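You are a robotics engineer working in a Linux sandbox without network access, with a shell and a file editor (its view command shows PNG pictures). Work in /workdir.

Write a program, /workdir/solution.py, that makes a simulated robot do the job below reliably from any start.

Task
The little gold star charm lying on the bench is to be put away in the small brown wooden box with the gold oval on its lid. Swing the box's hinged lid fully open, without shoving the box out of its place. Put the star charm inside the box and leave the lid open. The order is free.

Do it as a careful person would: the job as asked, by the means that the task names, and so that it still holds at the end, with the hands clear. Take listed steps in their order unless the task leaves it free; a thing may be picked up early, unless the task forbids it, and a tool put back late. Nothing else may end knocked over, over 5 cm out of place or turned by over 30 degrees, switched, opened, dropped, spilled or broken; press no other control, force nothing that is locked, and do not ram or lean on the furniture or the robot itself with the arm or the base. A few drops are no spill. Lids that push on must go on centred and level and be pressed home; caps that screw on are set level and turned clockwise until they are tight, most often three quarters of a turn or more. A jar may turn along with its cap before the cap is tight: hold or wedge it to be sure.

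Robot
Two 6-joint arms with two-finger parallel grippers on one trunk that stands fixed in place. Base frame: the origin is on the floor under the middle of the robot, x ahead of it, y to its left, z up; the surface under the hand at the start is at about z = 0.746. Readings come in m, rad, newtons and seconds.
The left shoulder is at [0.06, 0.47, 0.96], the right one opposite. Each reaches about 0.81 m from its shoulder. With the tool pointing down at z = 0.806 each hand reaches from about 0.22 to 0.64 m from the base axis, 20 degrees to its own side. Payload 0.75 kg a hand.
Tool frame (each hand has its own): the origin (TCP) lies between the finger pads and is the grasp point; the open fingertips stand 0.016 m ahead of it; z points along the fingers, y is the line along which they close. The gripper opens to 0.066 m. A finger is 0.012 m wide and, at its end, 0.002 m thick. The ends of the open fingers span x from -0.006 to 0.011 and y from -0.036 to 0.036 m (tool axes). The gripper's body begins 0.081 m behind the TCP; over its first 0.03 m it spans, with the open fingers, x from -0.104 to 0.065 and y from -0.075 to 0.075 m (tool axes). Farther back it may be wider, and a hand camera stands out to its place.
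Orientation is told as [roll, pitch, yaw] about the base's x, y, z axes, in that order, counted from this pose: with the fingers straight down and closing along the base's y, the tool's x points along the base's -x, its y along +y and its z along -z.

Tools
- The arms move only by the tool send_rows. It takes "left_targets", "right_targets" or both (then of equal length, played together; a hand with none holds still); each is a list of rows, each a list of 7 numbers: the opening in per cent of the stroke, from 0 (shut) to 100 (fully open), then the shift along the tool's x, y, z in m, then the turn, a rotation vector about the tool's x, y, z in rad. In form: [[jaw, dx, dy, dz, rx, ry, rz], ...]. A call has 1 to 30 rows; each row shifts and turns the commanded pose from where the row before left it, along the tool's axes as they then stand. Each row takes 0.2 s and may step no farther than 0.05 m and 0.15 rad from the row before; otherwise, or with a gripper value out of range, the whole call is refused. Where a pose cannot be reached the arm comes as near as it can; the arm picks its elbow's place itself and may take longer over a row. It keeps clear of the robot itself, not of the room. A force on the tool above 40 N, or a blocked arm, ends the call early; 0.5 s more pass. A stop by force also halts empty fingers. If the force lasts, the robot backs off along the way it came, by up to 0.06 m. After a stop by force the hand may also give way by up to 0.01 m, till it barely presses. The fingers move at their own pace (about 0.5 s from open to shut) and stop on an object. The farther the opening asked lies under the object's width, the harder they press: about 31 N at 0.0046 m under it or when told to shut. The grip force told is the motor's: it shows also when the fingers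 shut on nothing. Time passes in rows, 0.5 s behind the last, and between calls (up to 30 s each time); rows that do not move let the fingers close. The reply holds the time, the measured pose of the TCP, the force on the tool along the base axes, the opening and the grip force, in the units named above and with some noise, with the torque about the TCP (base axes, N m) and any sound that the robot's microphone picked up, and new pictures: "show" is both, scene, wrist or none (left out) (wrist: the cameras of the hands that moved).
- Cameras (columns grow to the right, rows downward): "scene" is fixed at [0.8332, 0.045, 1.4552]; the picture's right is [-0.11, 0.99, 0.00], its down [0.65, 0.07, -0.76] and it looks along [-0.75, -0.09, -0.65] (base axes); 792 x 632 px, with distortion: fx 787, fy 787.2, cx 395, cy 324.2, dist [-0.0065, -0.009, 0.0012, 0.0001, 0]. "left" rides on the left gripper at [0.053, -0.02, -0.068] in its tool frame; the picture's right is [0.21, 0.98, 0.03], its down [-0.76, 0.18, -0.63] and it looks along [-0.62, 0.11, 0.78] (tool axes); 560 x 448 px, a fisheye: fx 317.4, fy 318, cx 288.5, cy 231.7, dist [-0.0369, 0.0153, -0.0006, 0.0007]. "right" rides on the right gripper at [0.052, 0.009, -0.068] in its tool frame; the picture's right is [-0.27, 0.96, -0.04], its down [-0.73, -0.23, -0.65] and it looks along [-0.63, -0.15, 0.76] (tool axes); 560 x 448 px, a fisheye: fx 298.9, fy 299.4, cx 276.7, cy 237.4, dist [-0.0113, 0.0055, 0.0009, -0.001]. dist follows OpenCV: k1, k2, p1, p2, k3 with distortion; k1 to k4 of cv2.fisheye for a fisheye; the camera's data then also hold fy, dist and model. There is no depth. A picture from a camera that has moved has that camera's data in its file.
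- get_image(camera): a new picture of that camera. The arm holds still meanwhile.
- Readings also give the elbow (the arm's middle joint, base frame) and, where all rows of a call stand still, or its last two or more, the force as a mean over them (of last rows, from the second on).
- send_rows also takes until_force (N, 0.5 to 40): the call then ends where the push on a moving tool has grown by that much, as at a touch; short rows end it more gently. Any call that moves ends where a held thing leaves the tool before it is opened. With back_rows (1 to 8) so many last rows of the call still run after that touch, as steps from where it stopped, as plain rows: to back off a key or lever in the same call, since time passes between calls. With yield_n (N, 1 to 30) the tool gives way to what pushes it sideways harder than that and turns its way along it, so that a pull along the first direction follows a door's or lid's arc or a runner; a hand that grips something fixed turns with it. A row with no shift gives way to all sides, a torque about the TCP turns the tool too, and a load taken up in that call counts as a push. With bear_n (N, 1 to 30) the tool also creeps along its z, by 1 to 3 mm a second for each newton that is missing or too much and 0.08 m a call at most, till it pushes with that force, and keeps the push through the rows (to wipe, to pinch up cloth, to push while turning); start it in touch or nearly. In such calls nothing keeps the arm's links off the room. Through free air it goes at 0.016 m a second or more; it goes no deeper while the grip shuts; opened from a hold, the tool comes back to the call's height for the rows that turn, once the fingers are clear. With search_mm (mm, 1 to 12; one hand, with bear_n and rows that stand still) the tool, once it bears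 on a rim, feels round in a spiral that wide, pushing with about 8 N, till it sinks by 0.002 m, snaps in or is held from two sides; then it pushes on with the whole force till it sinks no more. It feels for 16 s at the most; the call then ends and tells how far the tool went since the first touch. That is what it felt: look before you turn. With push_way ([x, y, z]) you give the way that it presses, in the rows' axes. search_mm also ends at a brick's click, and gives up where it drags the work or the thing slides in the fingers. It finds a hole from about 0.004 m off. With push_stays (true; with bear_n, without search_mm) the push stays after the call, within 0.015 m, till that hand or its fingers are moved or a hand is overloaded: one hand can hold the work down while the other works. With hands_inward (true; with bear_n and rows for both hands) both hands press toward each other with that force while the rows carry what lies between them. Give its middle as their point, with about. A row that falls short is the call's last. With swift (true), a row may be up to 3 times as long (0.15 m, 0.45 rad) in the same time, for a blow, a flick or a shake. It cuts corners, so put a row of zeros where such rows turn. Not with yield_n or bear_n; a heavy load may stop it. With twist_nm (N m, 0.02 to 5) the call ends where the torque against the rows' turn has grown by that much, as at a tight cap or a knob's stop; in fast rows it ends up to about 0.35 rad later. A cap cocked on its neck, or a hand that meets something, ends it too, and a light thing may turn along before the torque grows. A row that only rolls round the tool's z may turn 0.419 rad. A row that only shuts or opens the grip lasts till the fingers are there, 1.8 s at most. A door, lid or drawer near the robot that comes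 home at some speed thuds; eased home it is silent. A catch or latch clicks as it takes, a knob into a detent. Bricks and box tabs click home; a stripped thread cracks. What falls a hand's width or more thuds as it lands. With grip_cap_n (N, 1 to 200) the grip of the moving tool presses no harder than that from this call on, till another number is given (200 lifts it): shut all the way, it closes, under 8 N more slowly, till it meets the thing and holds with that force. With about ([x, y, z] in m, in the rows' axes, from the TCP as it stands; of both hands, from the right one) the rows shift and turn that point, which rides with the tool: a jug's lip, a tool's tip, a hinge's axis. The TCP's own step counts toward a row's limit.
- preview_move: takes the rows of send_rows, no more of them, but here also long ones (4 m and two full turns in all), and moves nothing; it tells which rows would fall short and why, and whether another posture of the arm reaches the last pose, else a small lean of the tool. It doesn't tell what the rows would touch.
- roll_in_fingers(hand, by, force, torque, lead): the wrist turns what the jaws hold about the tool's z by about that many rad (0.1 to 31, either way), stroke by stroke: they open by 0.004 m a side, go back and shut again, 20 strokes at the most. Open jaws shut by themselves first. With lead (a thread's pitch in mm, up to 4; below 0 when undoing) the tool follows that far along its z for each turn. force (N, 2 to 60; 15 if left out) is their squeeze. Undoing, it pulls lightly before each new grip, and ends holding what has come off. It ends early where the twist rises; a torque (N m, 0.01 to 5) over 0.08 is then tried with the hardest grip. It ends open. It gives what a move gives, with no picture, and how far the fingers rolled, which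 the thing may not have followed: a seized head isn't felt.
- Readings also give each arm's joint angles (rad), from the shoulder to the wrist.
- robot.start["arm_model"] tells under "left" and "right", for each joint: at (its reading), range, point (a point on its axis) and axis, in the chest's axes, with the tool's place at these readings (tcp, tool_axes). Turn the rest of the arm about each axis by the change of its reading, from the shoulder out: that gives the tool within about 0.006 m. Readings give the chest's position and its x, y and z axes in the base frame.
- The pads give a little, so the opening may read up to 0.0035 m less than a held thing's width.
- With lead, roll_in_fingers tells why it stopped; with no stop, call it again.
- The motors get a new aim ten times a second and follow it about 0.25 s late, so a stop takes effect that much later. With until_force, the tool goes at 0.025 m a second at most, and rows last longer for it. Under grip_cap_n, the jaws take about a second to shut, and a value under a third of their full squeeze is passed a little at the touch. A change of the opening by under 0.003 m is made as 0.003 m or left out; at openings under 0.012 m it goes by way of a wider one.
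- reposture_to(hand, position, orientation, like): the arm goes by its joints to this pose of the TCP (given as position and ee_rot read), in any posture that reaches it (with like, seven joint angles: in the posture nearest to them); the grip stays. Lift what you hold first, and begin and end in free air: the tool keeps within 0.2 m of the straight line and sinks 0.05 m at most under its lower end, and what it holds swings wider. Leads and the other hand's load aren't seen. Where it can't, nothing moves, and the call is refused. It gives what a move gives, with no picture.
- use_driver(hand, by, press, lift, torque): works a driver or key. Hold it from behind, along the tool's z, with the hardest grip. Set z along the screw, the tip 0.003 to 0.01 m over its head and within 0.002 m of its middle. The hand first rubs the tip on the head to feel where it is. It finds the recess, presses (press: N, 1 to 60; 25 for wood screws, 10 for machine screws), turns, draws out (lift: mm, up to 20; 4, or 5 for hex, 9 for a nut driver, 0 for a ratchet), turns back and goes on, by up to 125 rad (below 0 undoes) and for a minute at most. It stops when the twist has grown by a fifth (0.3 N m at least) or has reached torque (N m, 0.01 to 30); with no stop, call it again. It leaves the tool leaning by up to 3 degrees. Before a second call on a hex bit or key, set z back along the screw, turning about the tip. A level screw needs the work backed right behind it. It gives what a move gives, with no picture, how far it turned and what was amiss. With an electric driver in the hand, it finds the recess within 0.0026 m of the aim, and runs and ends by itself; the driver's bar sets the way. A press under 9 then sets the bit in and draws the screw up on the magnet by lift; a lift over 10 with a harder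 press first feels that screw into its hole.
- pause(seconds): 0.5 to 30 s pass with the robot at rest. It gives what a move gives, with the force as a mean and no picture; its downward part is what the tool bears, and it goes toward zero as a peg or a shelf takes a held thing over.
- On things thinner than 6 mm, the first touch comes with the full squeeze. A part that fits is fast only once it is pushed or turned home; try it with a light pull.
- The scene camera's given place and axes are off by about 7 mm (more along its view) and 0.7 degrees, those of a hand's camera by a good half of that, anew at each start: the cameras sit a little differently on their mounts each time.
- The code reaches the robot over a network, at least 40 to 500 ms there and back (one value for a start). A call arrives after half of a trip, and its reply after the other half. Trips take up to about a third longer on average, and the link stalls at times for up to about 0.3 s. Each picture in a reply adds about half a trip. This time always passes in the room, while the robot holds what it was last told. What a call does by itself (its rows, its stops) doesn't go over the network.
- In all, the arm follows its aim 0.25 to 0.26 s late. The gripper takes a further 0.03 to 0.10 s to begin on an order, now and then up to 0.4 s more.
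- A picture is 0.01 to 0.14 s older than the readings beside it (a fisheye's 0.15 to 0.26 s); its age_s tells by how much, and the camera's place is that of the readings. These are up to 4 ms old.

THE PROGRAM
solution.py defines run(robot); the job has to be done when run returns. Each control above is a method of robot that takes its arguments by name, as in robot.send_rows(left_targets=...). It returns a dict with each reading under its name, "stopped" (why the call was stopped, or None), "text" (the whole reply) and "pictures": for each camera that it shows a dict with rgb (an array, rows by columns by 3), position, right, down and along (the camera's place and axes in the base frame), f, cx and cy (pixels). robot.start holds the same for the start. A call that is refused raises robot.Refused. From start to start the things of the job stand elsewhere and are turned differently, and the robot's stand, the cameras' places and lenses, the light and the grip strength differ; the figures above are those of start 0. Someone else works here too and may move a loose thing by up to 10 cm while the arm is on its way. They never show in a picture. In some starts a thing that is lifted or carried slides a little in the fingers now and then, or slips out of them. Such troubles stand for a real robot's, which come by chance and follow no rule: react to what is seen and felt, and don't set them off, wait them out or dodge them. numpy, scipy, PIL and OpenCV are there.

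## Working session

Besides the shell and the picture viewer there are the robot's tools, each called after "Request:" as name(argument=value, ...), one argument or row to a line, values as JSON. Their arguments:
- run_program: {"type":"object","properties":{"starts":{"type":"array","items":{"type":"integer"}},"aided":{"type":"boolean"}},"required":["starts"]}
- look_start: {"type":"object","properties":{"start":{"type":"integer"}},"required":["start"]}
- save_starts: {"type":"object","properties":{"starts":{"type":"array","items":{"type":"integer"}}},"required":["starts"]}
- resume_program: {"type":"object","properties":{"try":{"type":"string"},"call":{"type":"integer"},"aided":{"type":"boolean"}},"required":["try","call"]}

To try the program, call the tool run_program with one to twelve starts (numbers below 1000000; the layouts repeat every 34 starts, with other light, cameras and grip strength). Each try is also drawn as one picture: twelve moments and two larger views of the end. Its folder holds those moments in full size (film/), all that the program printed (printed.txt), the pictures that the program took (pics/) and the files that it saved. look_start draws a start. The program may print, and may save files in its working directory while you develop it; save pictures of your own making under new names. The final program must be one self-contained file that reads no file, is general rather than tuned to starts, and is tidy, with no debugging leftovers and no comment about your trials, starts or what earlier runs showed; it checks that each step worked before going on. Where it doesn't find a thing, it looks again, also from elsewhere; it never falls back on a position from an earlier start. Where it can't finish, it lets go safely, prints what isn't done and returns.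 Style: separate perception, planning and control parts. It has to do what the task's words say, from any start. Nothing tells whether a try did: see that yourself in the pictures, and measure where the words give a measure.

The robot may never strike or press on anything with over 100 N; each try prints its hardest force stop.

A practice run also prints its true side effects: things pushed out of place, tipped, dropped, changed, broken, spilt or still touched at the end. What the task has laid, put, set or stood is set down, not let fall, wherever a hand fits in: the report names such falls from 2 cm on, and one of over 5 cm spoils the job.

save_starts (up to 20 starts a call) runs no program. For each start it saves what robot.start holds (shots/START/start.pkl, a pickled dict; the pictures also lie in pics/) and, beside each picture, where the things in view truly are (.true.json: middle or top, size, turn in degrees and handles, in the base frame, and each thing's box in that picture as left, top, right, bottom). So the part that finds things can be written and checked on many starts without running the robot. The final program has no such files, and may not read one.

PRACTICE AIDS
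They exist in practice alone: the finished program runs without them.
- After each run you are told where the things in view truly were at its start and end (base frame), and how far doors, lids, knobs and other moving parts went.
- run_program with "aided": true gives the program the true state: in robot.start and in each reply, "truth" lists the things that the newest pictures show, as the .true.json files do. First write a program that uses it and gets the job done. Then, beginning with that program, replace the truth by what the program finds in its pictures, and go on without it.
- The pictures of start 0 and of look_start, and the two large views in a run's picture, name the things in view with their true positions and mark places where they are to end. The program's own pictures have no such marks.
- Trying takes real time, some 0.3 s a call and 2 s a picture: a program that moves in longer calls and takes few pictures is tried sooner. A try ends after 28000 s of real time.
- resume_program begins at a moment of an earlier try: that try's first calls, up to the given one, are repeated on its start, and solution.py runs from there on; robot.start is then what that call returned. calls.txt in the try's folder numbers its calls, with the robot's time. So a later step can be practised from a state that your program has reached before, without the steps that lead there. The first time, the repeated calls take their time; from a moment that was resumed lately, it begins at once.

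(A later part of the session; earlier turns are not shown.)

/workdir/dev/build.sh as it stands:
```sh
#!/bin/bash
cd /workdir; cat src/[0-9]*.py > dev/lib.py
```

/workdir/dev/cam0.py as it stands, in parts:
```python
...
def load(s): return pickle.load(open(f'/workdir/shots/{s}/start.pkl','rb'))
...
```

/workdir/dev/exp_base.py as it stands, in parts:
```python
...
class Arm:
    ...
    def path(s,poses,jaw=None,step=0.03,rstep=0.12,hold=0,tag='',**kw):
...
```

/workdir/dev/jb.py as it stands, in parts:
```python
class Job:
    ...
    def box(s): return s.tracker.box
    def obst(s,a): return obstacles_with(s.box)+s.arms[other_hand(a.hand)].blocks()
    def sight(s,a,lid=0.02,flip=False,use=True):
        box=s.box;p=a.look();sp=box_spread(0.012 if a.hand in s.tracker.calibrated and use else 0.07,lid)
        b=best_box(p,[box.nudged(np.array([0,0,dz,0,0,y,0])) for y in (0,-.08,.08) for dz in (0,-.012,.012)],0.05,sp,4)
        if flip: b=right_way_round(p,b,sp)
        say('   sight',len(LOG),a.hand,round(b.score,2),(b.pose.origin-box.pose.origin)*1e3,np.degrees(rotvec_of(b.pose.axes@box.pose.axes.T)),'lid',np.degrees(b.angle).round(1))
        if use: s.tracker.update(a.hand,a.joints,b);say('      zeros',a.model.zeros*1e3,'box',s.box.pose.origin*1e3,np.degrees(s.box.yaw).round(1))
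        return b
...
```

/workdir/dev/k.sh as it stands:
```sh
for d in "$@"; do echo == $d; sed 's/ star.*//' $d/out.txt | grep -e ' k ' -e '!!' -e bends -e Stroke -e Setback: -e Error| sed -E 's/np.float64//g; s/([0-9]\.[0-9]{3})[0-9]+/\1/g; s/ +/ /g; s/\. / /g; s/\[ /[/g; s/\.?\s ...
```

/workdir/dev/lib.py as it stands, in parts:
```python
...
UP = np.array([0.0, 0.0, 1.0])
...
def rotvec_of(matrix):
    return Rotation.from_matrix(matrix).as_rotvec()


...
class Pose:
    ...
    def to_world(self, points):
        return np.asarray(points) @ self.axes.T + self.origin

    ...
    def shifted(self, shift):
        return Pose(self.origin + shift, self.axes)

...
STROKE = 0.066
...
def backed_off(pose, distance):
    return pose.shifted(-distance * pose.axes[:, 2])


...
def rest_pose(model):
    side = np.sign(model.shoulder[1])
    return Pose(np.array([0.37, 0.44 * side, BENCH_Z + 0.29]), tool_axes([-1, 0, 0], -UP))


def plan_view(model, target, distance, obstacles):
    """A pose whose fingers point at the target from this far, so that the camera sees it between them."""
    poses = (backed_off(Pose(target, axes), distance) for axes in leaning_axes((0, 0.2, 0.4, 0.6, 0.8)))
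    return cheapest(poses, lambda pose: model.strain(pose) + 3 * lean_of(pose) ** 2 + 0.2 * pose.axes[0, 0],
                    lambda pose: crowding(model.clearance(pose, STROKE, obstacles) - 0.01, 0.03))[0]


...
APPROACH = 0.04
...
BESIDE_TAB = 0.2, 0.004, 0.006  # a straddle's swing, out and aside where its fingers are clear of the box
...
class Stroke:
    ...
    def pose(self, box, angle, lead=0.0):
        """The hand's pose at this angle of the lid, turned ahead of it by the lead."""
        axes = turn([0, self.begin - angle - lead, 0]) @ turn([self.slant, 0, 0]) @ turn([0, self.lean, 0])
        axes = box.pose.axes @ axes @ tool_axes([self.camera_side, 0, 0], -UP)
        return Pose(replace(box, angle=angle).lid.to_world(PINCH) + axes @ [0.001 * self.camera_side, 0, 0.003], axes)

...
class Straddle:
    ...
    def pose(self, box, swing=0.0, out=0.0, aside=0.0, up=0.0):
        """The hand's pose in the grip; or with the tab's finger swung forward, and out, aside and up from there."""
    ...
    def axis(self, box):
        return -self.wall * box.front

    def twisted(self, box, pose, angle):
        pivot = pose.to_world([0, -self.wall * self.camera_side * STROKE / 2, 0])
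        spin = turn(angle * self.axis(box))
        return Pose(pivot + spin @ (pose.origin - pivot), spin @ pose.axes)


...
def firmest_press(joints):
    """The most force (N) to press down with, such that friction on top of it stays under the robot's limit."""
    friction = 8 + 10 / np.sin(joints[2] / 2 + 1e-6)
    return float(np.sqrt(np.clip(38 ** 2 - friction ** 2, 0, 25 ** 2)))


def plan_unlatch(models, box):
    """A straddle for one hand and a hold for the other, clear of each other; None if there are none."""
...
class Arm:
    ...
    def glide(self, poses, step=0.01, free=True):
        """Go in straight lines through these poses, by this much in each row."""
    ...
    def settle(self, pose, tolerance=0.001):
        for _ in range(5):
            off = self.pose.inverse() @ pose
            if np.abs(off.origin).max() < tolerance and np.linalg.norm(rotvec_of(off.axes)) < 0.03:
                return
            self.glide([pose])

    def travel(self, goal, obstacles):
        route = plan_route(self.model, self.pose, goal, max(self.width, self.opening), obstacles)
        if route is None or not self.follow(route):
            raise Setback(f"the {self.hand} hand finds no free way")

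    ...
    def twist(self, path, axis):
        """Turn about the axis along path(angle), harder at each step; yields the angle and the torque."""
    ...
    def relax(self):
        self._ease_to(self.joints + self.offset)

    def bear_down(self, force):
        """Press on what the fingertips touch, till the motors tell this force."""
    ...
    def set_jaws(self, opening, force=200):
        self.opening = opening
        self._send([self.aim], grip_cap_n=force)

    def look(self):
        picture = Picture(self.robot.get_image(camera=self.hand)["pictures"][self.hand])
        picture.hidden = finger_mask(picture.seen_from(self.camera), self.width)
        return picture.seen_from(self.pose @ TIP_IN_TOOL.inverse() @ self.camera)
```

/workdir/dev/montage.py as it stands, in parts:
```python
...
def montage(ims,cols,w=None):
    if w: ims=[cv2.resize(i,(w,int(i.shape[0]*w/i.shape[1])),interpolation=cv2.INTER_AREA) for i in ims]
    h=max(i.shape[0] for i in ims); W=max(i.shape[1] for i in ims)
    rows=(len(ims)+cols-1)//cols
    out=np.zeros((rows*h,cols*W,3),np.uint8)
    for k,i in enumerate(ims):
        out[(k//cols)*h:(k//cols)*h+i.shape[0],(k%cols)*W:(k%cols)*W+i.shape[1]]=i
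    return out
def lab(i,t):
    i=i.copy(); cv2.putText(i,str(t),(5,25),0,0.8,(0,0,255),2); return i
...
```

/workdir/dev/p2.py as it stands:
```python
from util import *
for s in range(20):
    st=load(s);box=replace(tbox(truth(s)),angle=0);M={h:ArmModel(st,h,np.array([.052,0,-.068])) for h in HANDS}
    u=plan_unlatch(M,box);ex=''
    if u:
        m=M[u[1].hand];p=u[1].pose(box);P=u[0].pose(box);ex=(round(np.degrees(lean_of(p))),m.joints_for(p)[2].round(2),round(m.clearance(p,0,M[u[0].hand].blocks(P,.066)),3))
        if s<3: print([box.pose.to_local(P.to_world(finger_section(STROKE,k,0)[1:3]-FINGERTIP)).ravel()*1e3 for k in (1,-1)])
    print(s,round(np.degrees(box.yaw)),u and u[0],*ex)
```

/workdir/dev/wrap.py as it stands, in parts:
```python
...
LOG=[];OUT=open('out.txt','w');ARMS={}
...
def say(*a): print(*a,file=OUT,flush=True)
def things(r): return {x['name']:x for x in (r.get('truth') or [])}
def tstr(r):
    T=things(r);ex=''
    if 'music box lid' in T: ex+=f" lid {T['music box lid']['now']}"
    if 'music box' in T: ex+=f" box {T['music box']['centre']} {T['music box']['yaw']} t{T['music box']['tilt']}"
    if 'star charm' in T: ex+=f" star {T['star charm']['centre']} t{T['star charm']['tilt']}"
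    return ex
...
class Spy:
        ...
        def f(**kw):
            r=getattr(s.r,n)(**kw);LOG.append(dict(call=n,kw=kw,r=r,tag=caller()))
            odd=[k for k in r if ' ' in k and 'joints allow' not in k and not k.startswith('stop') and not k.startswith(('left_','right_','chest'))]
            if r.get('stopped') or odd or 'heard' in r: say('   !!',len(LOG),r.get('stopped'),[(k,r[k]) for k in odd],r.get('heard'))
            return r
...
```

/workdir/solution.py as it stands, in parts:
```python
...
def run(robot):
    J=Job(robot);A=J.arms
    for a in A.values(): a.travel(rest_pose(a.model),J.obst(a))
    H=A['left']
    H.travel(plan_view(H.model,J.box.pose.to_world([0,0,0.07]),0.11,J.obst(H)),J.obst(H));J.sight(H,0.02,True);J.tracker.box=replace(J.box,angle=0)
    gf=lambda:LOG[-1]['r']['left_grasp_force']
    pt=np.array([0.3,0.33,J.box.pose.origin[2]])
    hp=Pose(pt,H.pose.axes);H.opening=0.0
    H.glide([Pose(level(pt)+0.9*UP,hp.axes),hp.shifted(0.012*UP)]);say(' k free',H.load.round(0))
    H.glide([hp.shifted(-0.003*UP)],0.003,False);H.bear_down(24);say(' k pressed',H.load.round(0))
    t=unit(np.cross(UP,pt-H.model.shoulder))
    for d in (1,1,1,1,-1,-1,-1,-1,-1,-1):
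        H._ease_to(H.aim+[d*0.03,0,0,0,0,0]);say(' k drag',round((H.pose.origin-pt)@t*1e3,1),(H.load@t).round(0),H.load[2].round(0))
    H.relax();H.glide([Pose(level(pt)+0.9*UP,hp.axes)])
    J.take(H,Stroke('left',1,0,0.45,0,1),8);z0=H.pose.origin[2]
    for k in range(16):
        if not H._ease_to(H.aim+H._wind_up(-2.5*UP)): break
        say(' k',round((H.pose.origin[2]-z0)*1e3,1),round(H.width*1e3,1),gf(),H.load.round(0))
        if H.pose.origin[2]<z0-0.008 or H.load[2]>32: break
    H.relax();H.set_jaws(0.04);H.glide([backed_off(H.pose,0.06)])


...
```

```bash
cd /workdir && bash dev/build.sh && time python dev/p2.py
```

```text
[array([35.5 , 60.  , 45.  , 45.09, 61.25, 42.9 ]), array([42.74, -5.53, 39.05, 52.33, -4.28, 36.95])]
0 -8 Straddle(hand='left', camera_side=-1, wall=1) 23 1.02 0.025
[array([35.5 , 60.  , 45.  , 45.09, 61.25, 42.9 ]), array([42.74, -5.53, 39.05, 52.33, -4.28, 36.95])]
1 8 Straddle(hand='left', camera_side=-1, wall=1) 23 1.45 0.023
[array([51.91, -4.2 , 35.56, 42.74, -5.53, 39.05]), array([44.67, 61.33, 41.51, 35.5 , 60.  , 45.  ])]
2 -128 Straddle(hand='right', camera_side=1, wall=1) 34 1.68 0.024
3 89 Straddle(hand='left', camera_side=-1, wall=-1) 34 1.12 0.026
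4 -8 Straddle(hand='right', camera_side=-1, wall=-1) 23 1.32 0.023
5 -120 Straddle(hand='right', camera_side=1, wall=1) 34 2.02 0.021
6 -45 Straddle(hand='left', camera_side=-1, wall=1) 34 0.81 0.013
7 -66 None
8 -80 None
9 166 Straddle(hand='right', camera_side=-1, wall=1) 23 1.51 0.019
10 -157 Straddle(hand='right', camera_side=1, wall=1) 23 1.8 0.016
11 63 Straddle(hand='left', camera_side=-1, wall=1) 23 1.74 0.024
12 106 Straddle(hand='left', camera_side=-1, wall=-1) 34 1.09 0.025
13 -38 Straddle(hand='right', camera_side=-1, wall=-1) 23 1.34 0.022
14 44 Straddle(hand='left', camera_side=-1, wall=1) 23 1.31 0.022
15 -83 Straddle(hand='right', camera_side=-1, wall=1) 23 1.36 0.026
16 149 Straddle(hand='left', camera_side=1, wall=-1) 34 1.22 0.023
17 -38 Straddle(hand='right', camera_side=-1, wall=-1) 23 1.91 0.024
18 1 Straddle(hand='left', camera_side=-1, wall=1) 23 1.45 0.022
19 104 Straddle(hand='left', camera_side=-1, wall=-1) 34 1.14 0.037
real	0m10.305s
user	0m9.852s
sys	0m0.219s
```

View /workdir/start0/pics/000_scene.png

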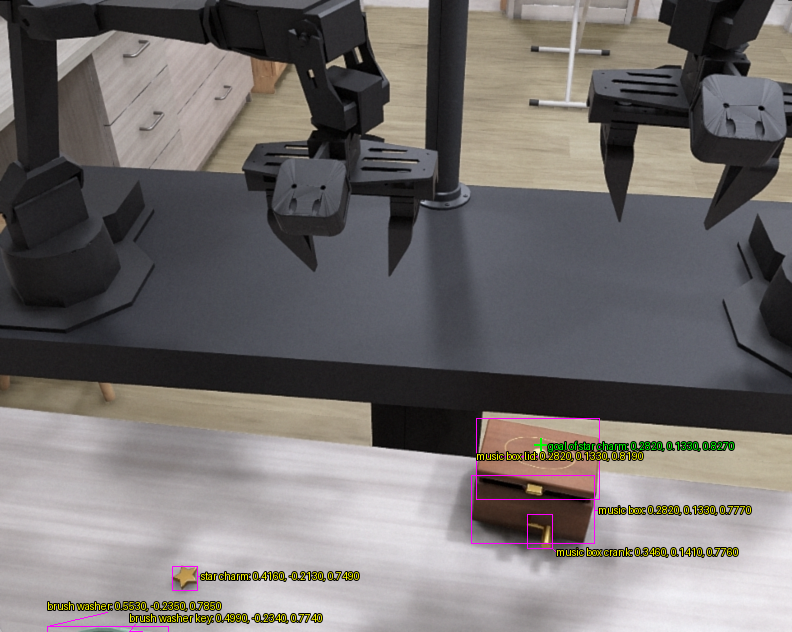

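```bash
cd /workdir && cat > dev/e10.py <<'EOF'

def run(robot):
    J=Job(robot);A=J.arms
    for a in A.values(): a.travel(rest_pose(a.model),J.obst(a))
    for a in A.values():
        a.travel(plan_view(a.model,J.box.pose.to_world([0,0,0.07]),0.11,J.obst(a)),J.obst(a));J.sight(a,0.04,True)
        a.travel(rest_pose(a.model),J.obst(a))
    J.tracker.box=replace(J.box,angle=0)
    st,hold=plan_unlatch(J.models,J.box);say('Stroke',st)
    L,H=A[st.hand],A[hold.hand];sw,out,aside=BESIDE_TAB
    H.opening=0;H.travel(backed_off(hold.pose(J.box),APPROACH).shifted(0.01*UP),J.obst(H));J.sight(H,0.003)
    H.settle(hold.pose(J.box).shifted(0.008*UP),0.002);J.sight(H,0.003);hp=hold.pose(J.box);H.settle(hp.shifted(0.004*UP))
    L.travel(st.pose(J.box,sw,0.02,aside,0.06),J.obst(L));J.sight(L,0.003)
    L.settle(st.pose(J.box,sw,out,aside,0.035),0.002);J.sight(L,0.003)
    rel=lambda:((L.pose.origin-st.pose(J.box).origin)@J.box.pose.axes*1e3,np.degrees(rotvec_of(L.pose.axes@st.pose(J.box).axes.T)@J.box.pose.axes))
    L.settle(st.pose(J.box,sw,out,aside,0.032));L.glide([st.pose(J.box,sw,out,aside)],0.005);J.sight(L,0.003)
    L.settle(st.pose(J.box,sw,out,aside));say(' k a',*rel(),tstr(LOG[-1]['r']))
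    L.glide([st.pose(J.box,sw,0,0.002),st.pose(J.box,sw,0,-0.001)],0.002);say(' k b',*rel(),tstr(LOG[-1]['r']))
    L.glide([st.pose(J.box,sw*k,0,-0.003+0.002*k) for k in (0.8,0.6,0.4,0.2,0)],0.002);say(' k c',*rel(),tstr(LOG[-1]['r']));J.sight(L,0.003)
    L.set_jaws(0.056,8);say(' k w',L.width*1e3,*rel(),tstr(LOG[-1]['r']));J.sight(L,0.003)
    if L.width<0.059: return
    hp=hold.pose(J.box);H.settle(hp.shifted(0.004*UP))
    H.glide([hp.shifted(-0.003*UP)],0.002,False);H.bear_down(firmest_press(H.joints));L.set_jaws(0.056)
    h0=H.pose.origin;l0=L.pose;box=J.box;say('bends',L.joints[2].round(2),H.joints[2].round(2),L.width*1e3,firmest_press(H.joints))
    for k,(ang,tq) in enumerate(L.twist(lambda a:st.twisted(box,l0,a),st.axis(box))):
        r=LOG[-1]['r'];T=things(r)
        say('      k',k,round(ang,3),round(tq,1),round(L.width*1e3,1),r[L.hand+'_grasp_force'],(L.pose.origin-l0.origin)@box.pose.axes*1e3,np.degrees(rotvec_of(L.pose.axes@l0.axes.T)@box.pose.axes),(L.load@box.pose.axes).round(0),'H',(H.load@box.pose.axes).round(0),T.get('music box lid',{}).get('now'),T.get('music box',{}).get('tilt'))
        if T.get('music box lid',{}).get('now',0)>2.5 or tq>2.8 or ang>0.25 or k>25: break
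    L.look();L.set_jaws(STROKE);say(' k o',tstr(LOG[-1]['r']))
    L.relax();H.relax();H.glide([H.pose.shifted(0.012*UP)],0.005);say(' k r',tstr(LOG[-1]['r']))
    L.glide([l0.shifted(0.004*UP)]);say(' k u',tstr(LOG[-1]['r']))
    L.glide([st.pose(box,sw,0,0,0.004),st.pose(box,sw,out,aside,0.004)],0.004);L.glide([L.pose.shifted(0.06*UP)]);L.look();say(' k e',tstr(LOG[-1]['r']))
EOF
cat dev/lib.py dev/jb.py dev/e10.py dev/wrap.py > solution.py
```

```text
(no output)
```

Request:
run_program(
  starts=[3,15,2],
  aided=true,
)

```text
start 3: the program ran to its end; ended at 89 s after 52 calls; force stops 0; side effects: music box lid is still touched; picture: runs/022_start3/film.png
truly, at the start (base frame, m): music box lid middle [0.303, 0.152, 0.822], turned to -0.0 degrees (shut 0.0, open 100.0); star charm middle [0.348, -0.269, 0.757], turned 166.0 degrees; music box middle [0.303, 0.152, 0.785], turned 179.0 degrees; music box crank middle [0.287, 0.214, 0.784], turned to 0.5 degrees (shut 0.0, open 360.0); brush washer key middle [0.46, -0.222, 0.782], slid to -0.0 (shut 0.0, open 0.002); nail drill switch middle [0.454, 0.29, 0.784], slid to 0.0 (shut 0.0, open 0.008); nail drill middle [0.456, 0.287, 0.767], turned -52.0 degrees; nail polish cap middle [0.554, 0.239, 0.809], turned -56.0 degrees; brush washer mat middle [0.528, -0.227, 0.788], turned to -0.0 degrees (shut 0.0, open 360.0); brush washer middle [0.514, -0.226, 0.793], turned -94.0 degrees; gel brush middle [0.579, 0.373, 0.834], turned -94.0 degrees; make-up brush middle [0.537, -0.097, 0.764], turned -4.0 degrees; make-up brush middle [0.54, -0.056, 0.764], turned 9.0 degrees; make-up brush middle [0.535, -0.127, 0.764], turned -4.0 degrees; bangle middle [0.545, 0.033, 0.763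], turned -85.0 degrees; nail drill bit middle [0.511, 0.218, 0.765], turned to 0.0 degrees (shut 0.0, open 360.0)
truly, at the end (base frame, m): music box lid middle [0.299, 0.16, 0.842], turned to 28.3 degrees (shut 0.0, open 100.0); star charm middle [0.348, -0.269, 0.757], turned 166.0 degrees; music box middle [0.3, 0.167, 0.785], turned 170.0 degrees; music box swan middle [0.301, 0.167, 0.789], turned to -1.8 degrees (shut 0.0, open 360.0); music box crank middle [0.295, 0.231, 0.778], turned to 20.0 degrees (shut 0.0, open 360.0); nail drill middle [0.456, 0.287, 0.767], turned -52.0 degrees; nail drill bit middle [0.511, 0.218, 0.765], turned to 0.0 degrees (shut 0.0, open 360.0); ring middle [0.523, 0.089, 0.761], turned -85.0 degrees; felt cleaning pad middle [0.564, 0.152, 0.767]; loose nail tip middle [0.495, 0.383, 0.757], turned 44.0 degrees; ring middle [0.559, 0.092, 0.762], turned -85.0 degrees; ring dish middle [0.544, 0.05, 0.76], turned -85.0 degrees; nail polish cap middle [0.6, 0.309, 0.809], turned -118.0 degrees; bangle middle [0.545, 0.033, 0.763], turned -85.0 degrees; nail polish bottle middle [0.6, 0.309, 0.778], turned -118.0 degrees; nail polish cap middle [0.624, 0.265, 0.809], turned -67.0 degrees
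truly, parts that move: music box lid turns from 0 (shut) to 100 (open) degrees: -0 at the start, -0 to 28.3 on the way, 28.3 at the end; music box crank turns from 0 (shut) to 360 (open) degrees: 0.5 at the start, 0.5 to 20 on the way, 20 at the end; brush washer key slides from 0 (shut) to 2 (open) mm: -0 at the start, -0 to -0 on the way, -0 at the end; nail drill switch slides from 0 (shut) to 8 (open) mm: 0 at the start, 0 to 0 on the way, 0 at the end; brush washer mat turns from 0 (shut) to 360 (open) degrees: -0 at the start, -0 to -0 on the way, -0 at the end; nail drill bit turns from 0 (shut) to 360 (open) degrees: 0 at the start, 0 to 0 on the way, 0 at the end; bag sealer arm turns from 0 (shut) to 18 (open) degrees: -0 at the start, -0 to -0 on the way, -0 at the end; dust collector switch slides from 0 (shut) to 8 (open) mm: 0 at the start, 0 to 0 on the way, 0 at the end

start 15: the program ran to its end; ended at 96 s after 56 calls; force stops 0; side effects: music box lid is still touched; picture: runs/022_start15/film.png
truly, at the start (base frame, m): music box lid middle [0.402, -0.022, 0.827], turned to -0.0 degrees (shut 0.0, open 100.0); star charm middle [0.338, -0.234, 0.762], turned 143.0 degrees; music box middle [0.402, -0.022, 0.79], turned 7.0 degrees; music box crank middle [0.426, -0.082, 0.789], turned to 0.5 degrees (shut 0.0, open 360.0); nail drill bit middle [0.386, 0.26, 0.771], turned to 0.0 degrees (shut 0.0, open 360.0); water jug middle [0.549, -0.292, 0.822], turned -75.0 degrees; brush washer key middle [0.485, -0.165, 0.787], slid to -0.0 (shut 0.0, open 0.002); brush washer mat middle [0.547, -0.137, 0.793], turned to -0.0 degrees (shut 0.0, open 360.0); brush washer middle [0.534, -0.143, 0.798], turned -66.0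 degrees; bangle middle [0.561, 0.104, 0.768], turned -93.0 degrees; ring middle [0.547, 0.163, 0.767], turned -93.0 degrees; nail drill switch middle [0.444, 0.331, 0.789], slid to 0.0 (shut 0.0, open 0.008); bag sealer arm middle [0.452, -0.542, 0.826], turned to -0.0 degrees (shut 0.0, open 18.0); ring dish middle [0.562, 0.122, 0.766], turned -93.0 degrees; nail drill middle [0.442, 0.328, 0.772], turned -130.0 degrees; ring middle [0.582, 0.162, 0.767], turned -93.0 degrees
truly, at the end (base frame, m): music box lid middle [0.398, -0.031, 0.848], turned to 29.3 degrees (shut 0.0, open 100.0); star charm middle [0.338, -0.234, 0.762], turned 143.0 degrees; music box middle [0.401, -0.038, 0.79], turned 19.0 degrees; music box crank middle [0.436, -0.091, 0.784], turned to 18.0 degrees (shut 0.0, open 360.0); music box swan middle [0.401, -0.038, 0.794], turned to -1.7 degrees (shut 0.0, open 360.0); brush washer key middle [0.485, -0.165, 0.787], slid to -0.0 (shut 0.0, open 0.002); brush washer mat middle [0.547, -0.137, 0.793], turned to -0.0 degrees (shut 0.0, open 360.0); brush washer middle [0.534, -0.143, 0.798], turned -66.0 degrees; make-up brush middle [0.578, -0.043, 0.769], turned 3.0 degrees; make-up brush middle [0.577, -0.013, 0.769], turned 3.0 degrees; make-up brush middle [0.575, 0.017, 0.769], turned 3.0 degrees; water jug middle [0.549, -0.292, 0.822], turned -75.0 degrees; bangle middle [0.561, 0.104, 0.768], turned -93.0 degrees; ring dish middle [0.562, 0.122, 0.766], turned -93.0 degrees; ring middle [0.547, 0.163, 0.767], turned -93.0 degrees; nail drill bit middle [0.386, 0.26, 0.771], turned to 0.0 degrees (shut 0.0, open 360.0)
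truly, parts that move: music box lid turns from 0 (shut) to 100 (open) degrees: -0 at the start, -0 to 29.3 on the way, 29.3 at the end; music box crank turns from 0 (shut) to 360 (open) degrees: 0.5 at the start, 0.5 to 18 on the way, 18 at the end; nail drill bit turns from 0 (shut) to 360 (open) degrees: 0 at the start, 0 to 0 on the way, 0 at the end; brush washer key slides from 0 (shut) to 2 (open) mm: -0 at the start, -0 to -0 on the way, -0 at the end; brush washer mat turns from 0 (shut) to 360 (open) degrees: -0 at the start, -0 to -0 on the way, -0 at the end; nail drill switch slides from 0 (shut) to 8 (open) mm: 0 at the start, 0 to 0 on the way, 0 at the end; bag sealer arm turns from 0 (shut) to 18 (open) degrees: -0 at the start, -0 to -0 on the way, -0 at the end; ultrasonic cleaner key slides from 0 (shut) to 2 (open) mm: -0 at the start, -0 to -0 on the way, -0 at the end

start 2: the program ran to its end; ended at 122 s after 62 calls; force stops 0; side effects: the hand isn't clear of music box lid; picture: runs/022_start2/film.png
truly, at the start (base frame, m): music box lid middle [0.349, -0.005, 0.819], turned to -0.0 degrees (shut 0.0, open 100.0); star charm middle [0.335, -0.085, 0.754], turned -44.0 degrees; music box middle [0.349, -0.004, 0.782], turned -38.0 degrees; music box crank middle [0.324, -0.064, 0.781], turned to 0.5 degrees (shut 0.0, open 360.0); brush washer key middle [0.503, -0.152, 0.779], slid to -0.0 (shut 0.0, open 0.002); ring middle [0.506, 0.121, 0.758], turned -90.0 degrees; nail drill bit middle [0.493, 0.186, 0.763], turned to 0.0 degrees (shut 0.0, open 360.0); bangle middle [0.524, 0.062, 0.76], turned -90.0 degrees; ring dish middle [0.524, 0.08, 0.757], turned -90.0 degrees; nail drill switch middle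 [0.481, 0.277, 0.781], slid to 0.0 (shut 0.0, open 0.008); ring middle [0.544, 0.12, 0.759], turned -90.0 degrees; make-up brush middle [0.517, -0.087, 0.761], turned -5.0 degrees; nail drill middle [0.481, 0.273, 0.764], turned -83.0 degrees; make-up brush middle [0.52, -0.057, 0.761], turned -5.0 degrees; brush washer mat middle [0.565, -0.18, 0.785], turned to -0.0 degrees (shut 0.0, open 360.0); make-up brush middle [0.522, -0.027, 0.761], turned -5.0 degrees
truly, at the end (base frame, m): music box lid middle [0.346, -0.003, 0.821], turned to 2.6 degrees (shut 0.0, open 100.0); star charm middle [0.361, -0.154, 0.754], turned -42.0 degrees; music box middle [0.346, -0.003, 0.782], turned -36.0 degrees; music box crank middle [0.324, -0.063, 0.781], turned to 2.0 degrees (shut 0.0, open 360.0); music box swan middle [0.346, -0.003, 0.786], turned to -0.1 degrees (shut 0.0, open 360.0); ring middle [0.506, 0.121, 0.758], turned -90.0 degrees; brush washer key middle [0.503, -0.152, 0.779], slid to -0.0 (shut 0.0, open 0.002); bangle middle [0.524, 0.062, 0.76], turned -90.0 degrees; ring dish middle [0.524, 0.08, 0.757], turned -90.0 degrees; nail drill bit middle [0.493, 0.186, 0.763], turned to 0.0 degrees (shut 0.0, open 360.0); make-up brush middle [0.517, -0.087, 0.761], turned -5.0 degrees; make-up brush middle [0.52, -0.057, 0.761], turned -5.0 degrees; ring middle [0.544, 0.12, 0.759], turned -90.0 degrees; make-up brush middle [0.522, -0.027, 0.761], turned -5.0 degrees; felt cleaning pad middle [0.551, 0.191, 0.765]; brush washer middle [0.552, -0.174, 0.79], turned -114.0 degrees
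truly, parts that move: music box lid turns from 0 (shut) to 100 (open) degrees: -0 at the start, -0 to 3 on the way, 2.6 at the end; music box crank turns from 0 (shut) to 360 (open) degrees: 0.5 at the start, 0.5 to 2 on the way, 2 at the end; brush washer key slides from 0 (shut) to 2 (open) mm: -0 at the start, -0 to -0 on the way, -0 at the end; nail drill bit turns from 0 (shut) to 360 (open) degrees: 0 at the start, 0 to 0 on the way, 0 at the end; nail drill switch slides from 0 (shut) to 8 (open) mm: 0 at the start, 0 to 0 on the way, 0 at the end; brush washer mat turns from 0 (shut) to 360 (open) degrees: -0 at the start, -0 to -0 on the way, -0 at the end; bag sealer arm turns from 0 (shut) to 18 (open) degrees: -0 at the start, -0 to -0 on the way, -0 at the end; music box swan turns from 0 (shut) to 360 (open) degrees: 0.3 at the start, -0.1 to 0.3 on the way, -0.1 at the end
```

```bash
cd /workdir && bash dev/k.sh runs/022_start3 runs/022_start15 runs/022_start2
```

```text
== runs/022_start3
Stroke Straddle(hand='left', camera_side=-1, wall=-1)
 k a [10.7 -9.4 0.2] [0.1 0.2 -11.1] lid -0.0 box [0.303, 0.152, 0.785] 179.0 t0
 k b [6.8 -3.8 0.6] [-0.6 -0.3 -11.7] lid -0.0 box [0.303, 0.152, 0.785] 179.0 t0
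 k c [0.6 2.3 -0] [-0.1 -0 0] lid -0.0 box [0.301, 0.148, 0.785] -178.0 t0
 k w 65.5 [4 -0.8 -0.3] [0 -0.1 -1.6] lid 0.0 box [0.301, 0.148, 0.785] -178.0 t0
bends 1.95 1.17 65.0 25.0
 k 0 0.005 1.5 65.0 31.4 [-0 0.2 0.3] [0.3 0.1 0.1] [6 8 1] H [-9 3 25] 0.2 0
 k 1 0.015 1.3 65.2 31.7 [0.2 0.2 0.3] [0.9 -0 0.2] [8 10 0] H [-7 2 24] 0.7 0
 k 2 0.02 1.0 65.2 32.3 [0.3 0.4 0.5] [1.2 -0.2 0.1] [9 9 0] H [-7 3 24] 0.9 0
 k 3 0.035 0.5 65.5 33.3 [0.6 1 0.8] [2.1 -0.1 0.7] [9 8 1] H [-8 3 26] 1.9 0
 k 4 0.034 0.6 65.3 32.3 [0.5 0.9 0.8] [2.2 -0 0.9] [8 7 1] H [-8 3 25] 2.0 0
 k 5 0.043 0.9 65.5 32.6 [0.5 1.1 1] [2.7 -0.1 0.9] [8 9 2] H [-8 3 25] 2.3 0
 k 6 0.056 1.3 65.7 33.5 [0.2 1 1.2] [3.5 0.1 1.1] [9 10 4] H [-8 2 27] 2.9 0
 k o lid 2.8 box [0.301, 0.148, 0.785] -178.0 t0
 k r lid 2.7 box [0.301, 0.148, 0.785] -178.0 t0
 k u lid 2.6 box [0.3, 0.149, 0.785] -178.0 t0
 k e lid 28.3 box [0.3, 0.167, 0.785] 170.0 t0
== runs/022_start15
Stroke Straddle(hand='right', camera_side=-1, wall=1)
 k a [10 8.5 -0.2] [0.1 0.1 11.6] lid -0.0 box [0.402, -0.022, 0.79] 7.0 t0
 k b [6.5 2.2 0.6] [-0.2 0 11.2] lid -0.0 box [0.402, -0.022, 0.79] 7.0 t0
 k c [2.1 -2.3 0.1] [0.5 -0.4 0.2] lid -0.0 box [0.4, -0.019, 0.79] 5.0 t0
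 k w 65.3 [4.1 0.6 -0.7] [0.6 -0.5 1.6] lid -0.0 box [0.4, -0.019, 0.79] 5.0 t0
bends 1.14 1.36 64.600 25.0
 k 0 0.011 1.5 64.6 31.4 [0.4 0.1 0.2] [-0.6 0 0.2] [16 -19 0] H [-11 -6 19] 0.4 0
 k 1 0.013 1.3 64.6 31.2 [0.5 0.1 0.2] [-0.7 -0 0.2] [16 -17 -0] H [-12 -7 20] 0.4 0
 k 2 0.019 1.2 65.0 31.7 [0.6 -0 0.3] [-1.1 -0 0.1] [11 -13 -1] H [-12 -7 19] 0.7 0
 k 3 0.03 1.1 65.0 32.7 [0.8 -0.2 0.7] [-1.7 -0.2 0] [16 -15 0] H [-11 -6 21] 1.2 0
 k 4 0.039 0.6 65.0 32.2 [0.5 -0.4 0.9] [-2.5 0.3 -1.1] [15 -13 1] H [-12 -7 22] 2.2 0
 k 5 0.05 1.1 65.0 32.6 [0.5 -0.6 1.2] [-3.2 0.1 -1.2] [17 -15 0] H [-12 -6 22] 2.8 0
 k o lid 2.4 box [0.4, -0.02, 0.79] 5.0 t0
 k r lid 2.6 box [0.4, -0.02, 0.79] 5.0 t0
 k u lid 2.6 box [0.4, -0.02, 0.79] 5.0 t0
 k e lid 29.3 box [0.401, -0.038, 0.79] 19.0 t0
== runs/022_start2
Stroke Straddle(hand='right', camera_side=1, wall=1)
 k a [9.8 7.6 0.9] [-0.1 0.2 11.5] lid -0.0 box [0.349, -0.004, 0.782] -38.0 t0
 k b [6.5 2.5 -1.5] [0 -0.2 11.3] lid -0.0 box [0.349, -0.004, 0.782] -38.0 t0
 k c [-0.2 -3.3 0.2] [0.4 -0.2 0.4] lid -0.0 box [0.349, 0.0, 0.782] -40.0 t0
 k w 65.3 [2.4 0.7 0.2] [0.3 -0.2 2] lid 0.0 box [0.349, 0.0, 0.782] -41.0 t0
bends 1.55 1.46 65.0 25.0
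 k 0 0.009 1.3 65.0 31.7 [-0.1 -0.2 -0.2] [-0.5 0 -0.1] [-8 -3 -2] H [1 6 24] 0.1 0
 k 1 0.016 1.2 65.0 31.6 [0 -0.4 -0.7] [-1 -0 -0.2] [-12 -3 -1] H [-1 6 22] 0.1 0
 k 2 0.021 1.1 65.0 32.2 [0.1 -0.5 -1] [-1.4 0.3 -0.5] [-12 -3 -4] H [-0 6 24] 0.1 0
 k 3 0.033 1.2 65.3 32.3 [0.5 -0.6 -1.1] [-2.3 0 -1.1] [-10 -2 -7] H [-1 6 24] 0.1 0
 k 4 0.036 1.3 65.3 33.2 [0.8 -0.7 -1.3] [-2.6 0 -1.4] [-6 -1 -12] H [0 6 26] 0.2 0
 k 5 0.041 1.2 65.3 32.9 [1 -0.7 -1.1] [-3 -0.2 -1.6] [-2 -1 -13] H [-1 5 25] 0.3 0
 k 6 0.05 1.0 65.5 33.1 [1.1 -0.9 -1.1] [-3.5 -0.3 -1.6] [-5 -2 -13] H [-0 5 24] 0.7 0
 k 7 0.067 0.3 65.8 33.6 [1.7 -1.3 -0.6] [-4.5 -0.5 -1.8] [-4 -1 -14] H [-1 5 23] 1.5 0
 k 8 0.072 0.7 65.8 32.7 [1.8 -1.5 -0.1] [-4.9 -0.7 -2] [-13 -4 -13] H [0 5 24] 2.4 0
 k 9 0.077 0.8 65.8 33.4 [1.1 -1.5 0.4] [-5.2 -0.5 -1.9] [-18 -5 -12] H [-1 9 24] 2.5 0
 k 10 0.087 0.8 65.8 33.0 [0.5 -0.9 1.1] [-5.7 -0.1 -1.8] [-22 -5 -15] H [-1 9 26] 2.8 0
 k o lid 2.9 box [0.349, 0.0, 0.783] -40.0 t0
 k r lid 2.7 box [0.349, 0.0, 0.783] -40.0 t0
 k u lid 2.6 box [0.348, 0.001, 0.782] -40.0 t0
 k e lid 2.6 box [0.346, -0.003, 0.782] -36.0 t0
```

```bash
cd /workdir && tail -14 runs/022_start3/out.txt | sed 's/ star.*//' | cut -c1-170; tail -8 runs/022_start15/out.txt | sed 's/ star.*//' | cut -c1-170; ls runs/022_start3/pics runs/022_start3/film; cat dev/montage.py
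```

```text
43 l _ease_to<twist at [321.8 196.9 792.7]  w 65.7 F [-10.   9.   4.]  lid 2.9 box [0.301, 0.148, 0.785] -178.0 t0
      k 6 0.056 1.3 65.7 33.5 [0.2 1.  1.2] [3.5 0.1 1.1] [ 9. 10.  4.] H [-8.  2. 27.] 2.9 0
45 l set_jaws at [321.6 196.8 792.7]  w 66.1 F [-2.  1. -0.]  lid 2.8 box [0.301, 0.148, 0.785] -178.0 t0
 k o  lid 2.8 box [0.301, 0.148, 0.785] -178.0 t0
46 l _ease_to<relax at [321.6 196.8 792.8]  w 66.1 F [ 0.  1. -5.]  lid 2.8 box [0.301, 0.148, 0.785] -178.0 t0
47 r _ease_to<relax at [246.7 118.2 828.5]  w 0.0 F [ 5. 11. -1.]  lid 2.7 box [0.301, 0.148, 0.785] -178.0 t0
48 r glide at [245.8 116.4 839.6] miss [-0.9 -1.7 -0.9] w 0.0 F [ 0. -1. -9.]  lid 2.7 box [0.301, 0.148, 0.785] -178.0 t0
 k r  lid 2.7 box [0.301, 0.148, 0.785] -178.0 t0
49 l glide at [321.2 196.9 794.7] miss [-1.5  0.3 -0.8] w 66.0 F [11. -8. -9.]  lid 2.6 box [0.3, 0.149, 0.785] -178.0 t0
 k u  lid 2.6 box [0.3, 0.149, 0.785] -178.0 t0
50 l glide at [328.2 202.3 796.5] miss [-1.4 -1.   0.7] w 66.0 F [-11.   7.   2.]  lid 2.6 box [0.299, 0.158, 0.785] 173.0 t0
51 l glide at [330.3 204.7 857. ] miss [2.1 2.5 0.5] w 66.0 F [  0.  -1. -10.]  lid 28.3 box [0.3, 0.167, 0.785] 170.0 t0
 k e  lid 28.3 box [0.3, 0.167, 0.785] 170.0 t0
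cpu 5.0
52 l glide at [355.1   9.4 848.8] miss [-0.3  1.8  0.1] w 0.0 F [ -0.   1. -10.]  lid 2.6 box [0.4, -0.02, 0.79] 5.0 t0
 k r  lid 2.6 box [0.4, -0.02, 0.79] 5.0 t0
53 r glide at [434.1 -67.6 807.1] miss [-1.3  0.4  0.2] w 65.9 F [20. 17. -6.]  lid 2.6 box [0.4, -0.02, 0.79] 5.0 t0
 k u  lid 2.6 box [0.4, -0.02, 0.79] 5.0 t0
54 r glide at [439.4 -71.9 810.2] miss [-3.4  1.6  2.5] w 65.9 F [-20. -15.   0.]  lid 4.4 box [0.398, -0.03, 0.79] 14.0 t0
55 r glide at [441.  -73.1 866.4] miss [ 1.6 -1.2 -3.8] w 65.9 F [  0.   1. -10.]  lid 29.3 box [0.401, -0.038, 0.79] 19.0 t0
 k e  lid 29.3 box [0.401, -0.038, 0.79] 19.0 t0
cpu 5.0
runs/022_start3/film:
00_0s.png
01_6s.png
02_21s.png
03_26s.png
04_32s.png
05_47s.png
06_52s.png
07_63s.png
08_68s.png
09_73s.png
10_85s.png
11_89s.png

runs/022_start3/pics:
000_left.json
000_left.png
000_right.json
000_right.png
000_scene.json
000_scene.png
006_left.json
006_left.png
011_right.json
011_right.png
016_right.json
016_right.png
018_right.json
018_right.png
022_left.json
022_left.png
024_left.json
024_left.png
028_left.json
028_left.png
031_left.json
031_left.png
034_left.json
034_left.png
056_left.json
056_left.png
066_left.json
066_left.png
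import cv2,sys,numpy as np
def montage(ims,cols,w=None):
    if w: ims=[cv2.resize(i,(w,int(i.shape[0]*w/i.shape[1])),interpolation=cv2.INTER_AREA) for i in ims]
    h=max(i.shape[0] for i in ims); W=max(i.shape[1] for i in ims)
    rows=(len(ims)+cols-1)//cols
    out=np.zeros((rows*h,cols*W,3),np.uint8)
    for k,i in enumerate(ims):
        out[(k//cols)*h:(k//cols)*h+i.shape[0],(k%cols)*W:(k%cols)*W+i.shape[1]]=i
    return out
def lab(i,t):
    i=i.copy(); cv2.putText(i,str(t),(5,25),0,0.8,(0,0,255),2); return i
if __name__=='__main__':
    for cam in ['scene','left','right']:
        ims=[lab(cv2.imread(f'shots/{s}/pics/000_{cam}.png'),s) for s in range(20)]
        cv2.imwrite(f'view/all_{cam}.png',montage(ims,5,400))
```

View /workdir/runs/022_start15/film.png

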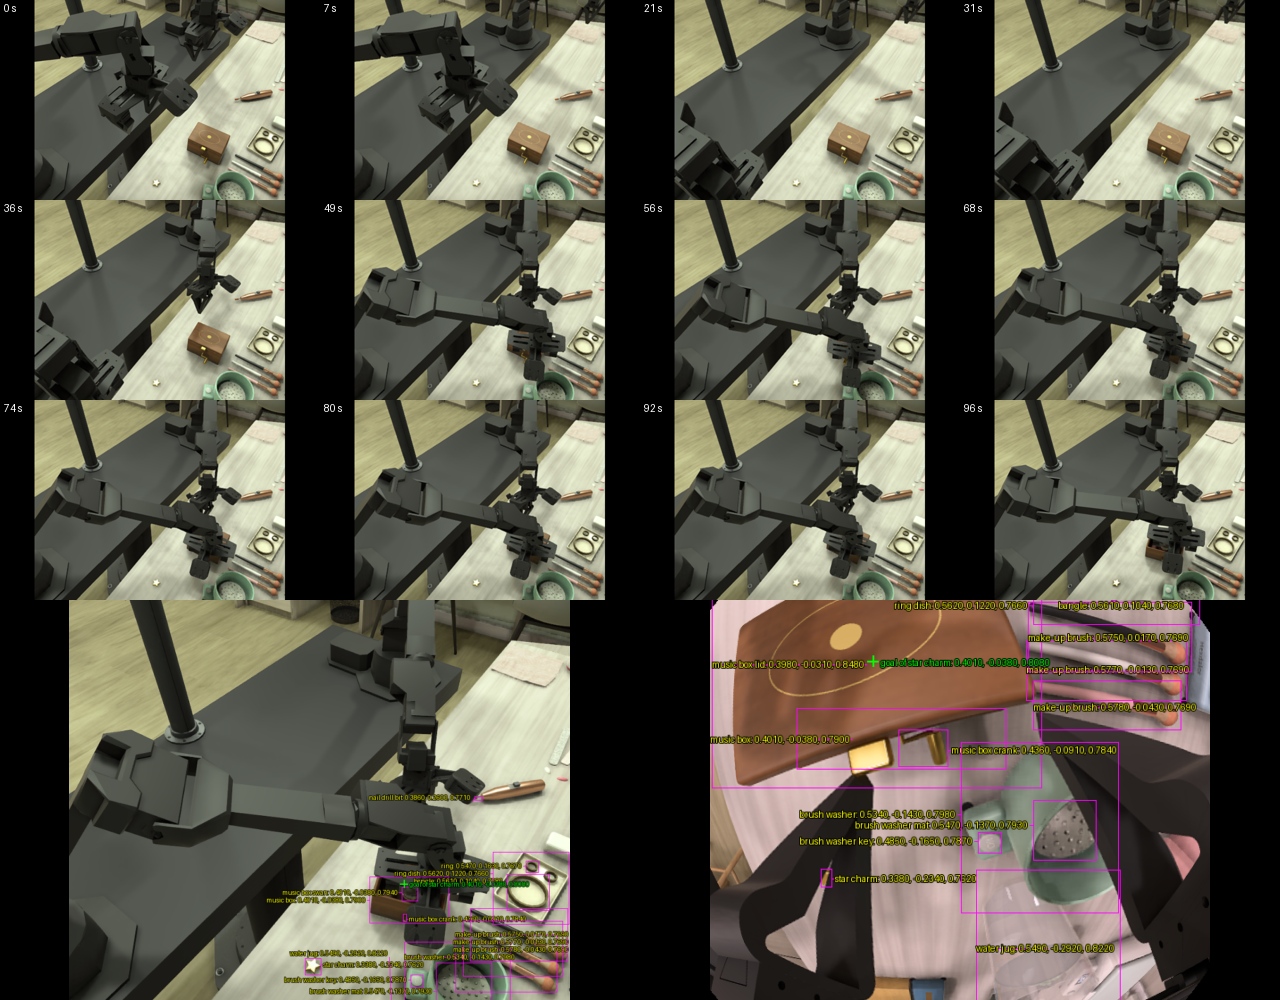

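```bash
cd /workdir && cat dev/show.sh; ls runs/022_start15/pics runs/022_start2/pics | grep png | tr '\n' ' '; python - <<'EOF'
import sys;sys.path.insert(0,'dev')
from montage import *
import glob
ims=[]
for r in ('022_start3','022_start15','022_start2'):
    fs=sorted(glob.glob(f'runs/{r}/pics/*.png'))[-5:-1]
    ims+=[lab(cv2.imread(f)[60:380,100:480],f[-13:-4]) for f in fs]
cv2.imwrite('view/a.png',montage(ims,4))
EOF
```

```text
#!/bin/bash
for d in "$@"; do echo "== $d"
sed 's/ star.*//' $d/out.txt | grep -v -e settle -e zeros -e travel -e _ease_to | sed -E 's/ at \[[^]]*\]//; s/ F \[[^]]*\]//; s/np.float64//g; s/([0-9]\.[0-9]{3})[0-9]+/\1/g; s/ +/ /g; s/\. / /g; s/\[ /[/g' | cut -c1-170
done
000_left.png 000_right.png 000_scene.png 006_left.png 010_right.png 015_left.png 017_left.png 025_right.png 027_right.png 031_right.png 040_right.png 043_right.png 060_right.png 070_right.png 000_left.png 000_right.png 000_scene.png 007_left.png 012_right.png 018_left.png 020_left.png 030_right.png 032_right.png 036_right.png 043_right.png 045_right.png 072_right.png 082_right.png 
```

View /workdir/view/a.png

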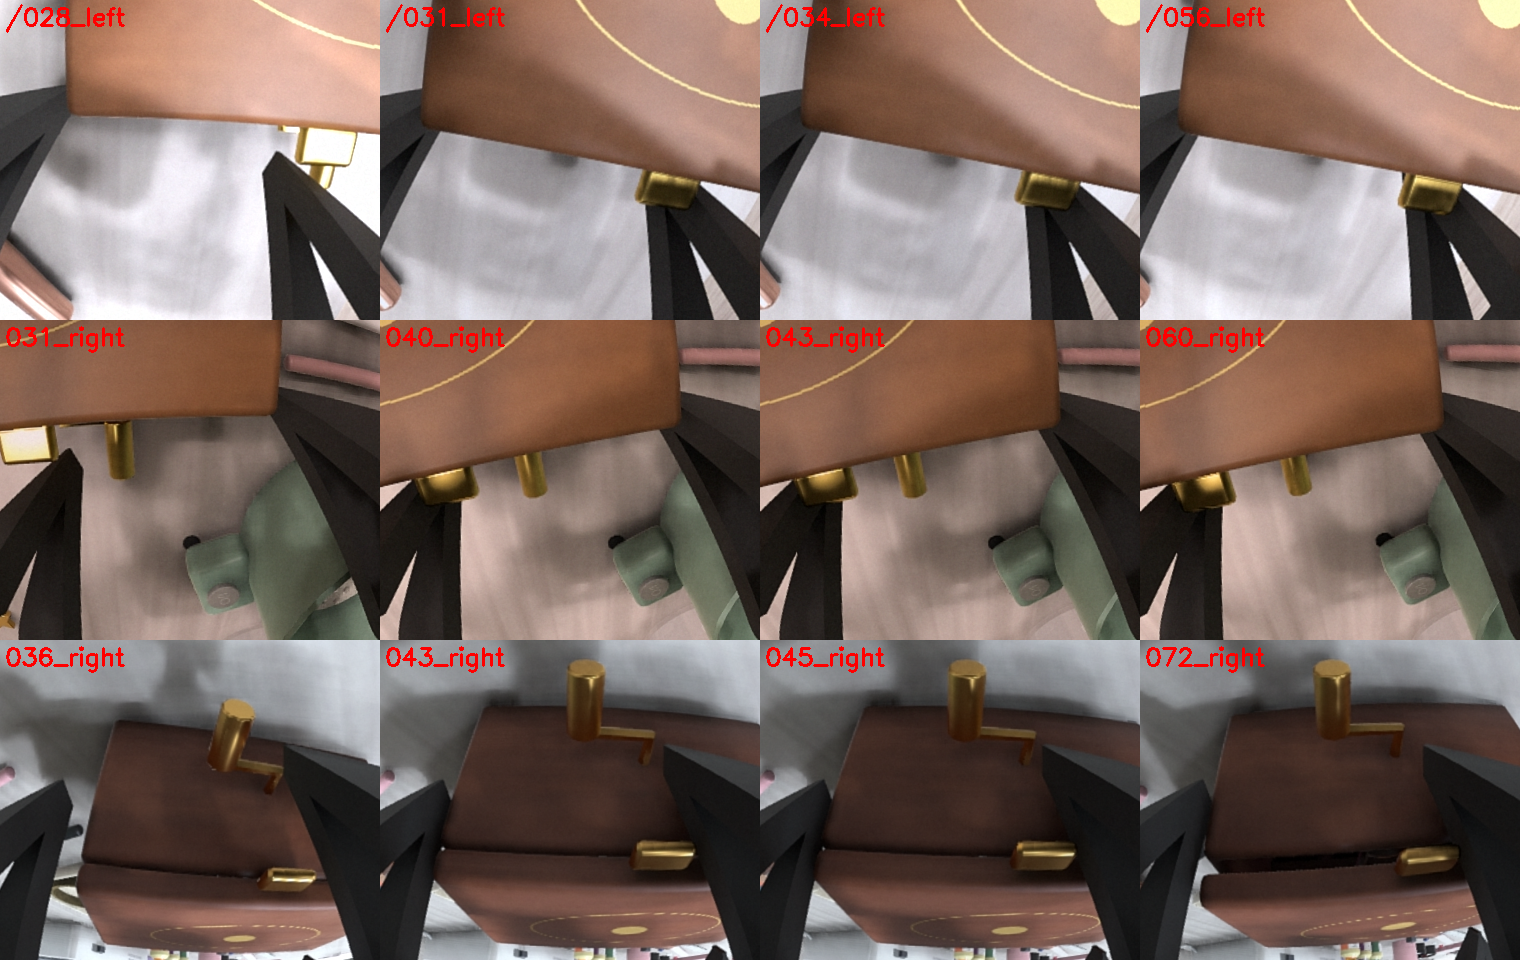

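```bash
cd /workdir && cat > dev/fb.py <<'EOF'
from util import *
rows=[]
for f in sorted(glob.glob('runs/0[012]*/log.pkl')):
    try: L=pickle.load(open(f,'rb'))['log']
    except Exception as e: continue
    for e in L:
        if 'q' in e and any(k in e.get('tag','') for k in ('travel','settle')):
            rows.append((e['q'][2],np.linalg.norm(e['r'][e['h']+'_force']),bool(e['r']['stopped']),e['q'][4]))
R=np.array(rows)
for a in np.arange(0.3,2.4,0.15):
    k=(R[:,0]>=a)&(R[:,0]<a+.15)
    if k.any(): print(round(a,2),k.sum(),np.percentile(R[k,1],[50,90,100]),R[k,2].sum())
EOF
python dev/fb.py
```

```text
0.3 2 [15.41 22.86 24.72] 0.0
0.45 18 [26.4  31.83 32.86] 0.0
0.6 54 [23.36 29.07 32.34] 0.0
0.75 41 [22.01 26.71 30.84] 0.0
0.9 24 [18.63 25.55 28.84] 0.0
1.05 59 [15.61 22.33 36.92] 13.0
1.2 52 [15.65 18.81 21.09] 0.0
1.35 59 [14.1  19.35 20.7 ] 0.0
1.5 160 [14.92 16.62 19.23] 0.0
1.65 23 [13.75 17.18 18.19] 0.0
1.8 4 [6.09 7.2  7.47] 0.0
1.95 35 [ 7.61 13.89 15.53] 0.0
2.1 30 [ 7.56 13.19 16.17] 0.0
2.25 1 [7.05 7.05 7.05] 0.0
```

Request:
save_starts(
  starts=[34,35,36,37,38,39,40,41,42,43,44,45,46,47,48,49,50,51,52,53],
)

```text
shots/34: start.pkl, pics/000_scene.true.json, pics/000_right.true.json, pics/000_left.true.json
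shots/35: start.pkl, pics/000_scene.true.json, pics/000_right.true.json, pics/000_left.true.json
shots/36: start.pkl, pics/000_scene.true.json, pics/000_right.true.json, pics/000_left.true.json
shots/37: start.pkl, pics/000_scene.true.json, pics/000_right.true.json, pics/000_left.true.json
shots/38: start.pkl, pics/000_scene.true.json, pics/000_right.true.json, pics/000_left.true.json
shots/39: start.pkl, pics/000_scene.true.json, pics/000_right.true.json, pics/000_left.true.json
shots/40: start.pkl, pics/000_scene.true.json, pics/000_right.true.json, pics/000_left.true.json
shots/41: start.pkl, pics/000_scene.true.json, pics/000_right.true.json, pics/000_left.true.json
shots/42: start.pkl, pics/000_scene.true.json, pics/000_right.true.json, pics/000_left.true.json
shots/43: start.pkl, pics/000_scene.true.json, pics/000_right.true.json, pics/000_left.true.json
shots/44: start.pkl, pics/000_scene.true.json, pics/000_right.true.json, pics/000_left.true.json
shots/45: start.pkl, pics/000_scene.true.json, pics/000_right.true.json, pics/000_left.true.json
shots/46: start.pkl, pics/000_scene.true.json, pics/000_right.true.json, pics/000_left.true.json
shots/47: start.pkl, pics/000_scene.true.json, pics/000_right.true.json, pics/000_left.true.json
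shots/48: start.pkl, pics/000_scene.true.json, pics/000_right.true.json, pics/000_left.true.json
shots/49: start.pkl, pics/000_scene.true.json, pics/000_right.true.json, pics/000_left.true.json
shots/50: start.pkl, pics/000_scene.true.json, pics/000_right.true.json, pics/000_left.true.json
shots/51: start.pkl, pics/000_scene.true.json, pics/000_right.true.json, pics/000_left.true.json
shots/52: start.pkl, pics/000_scene.true.json, pics/000_right.true.json, pics/000_left.true.json
shots/53: start.pkl, pics/000_scene.true.json, pics/000_right.true.json, pics/000_left.true.json
```

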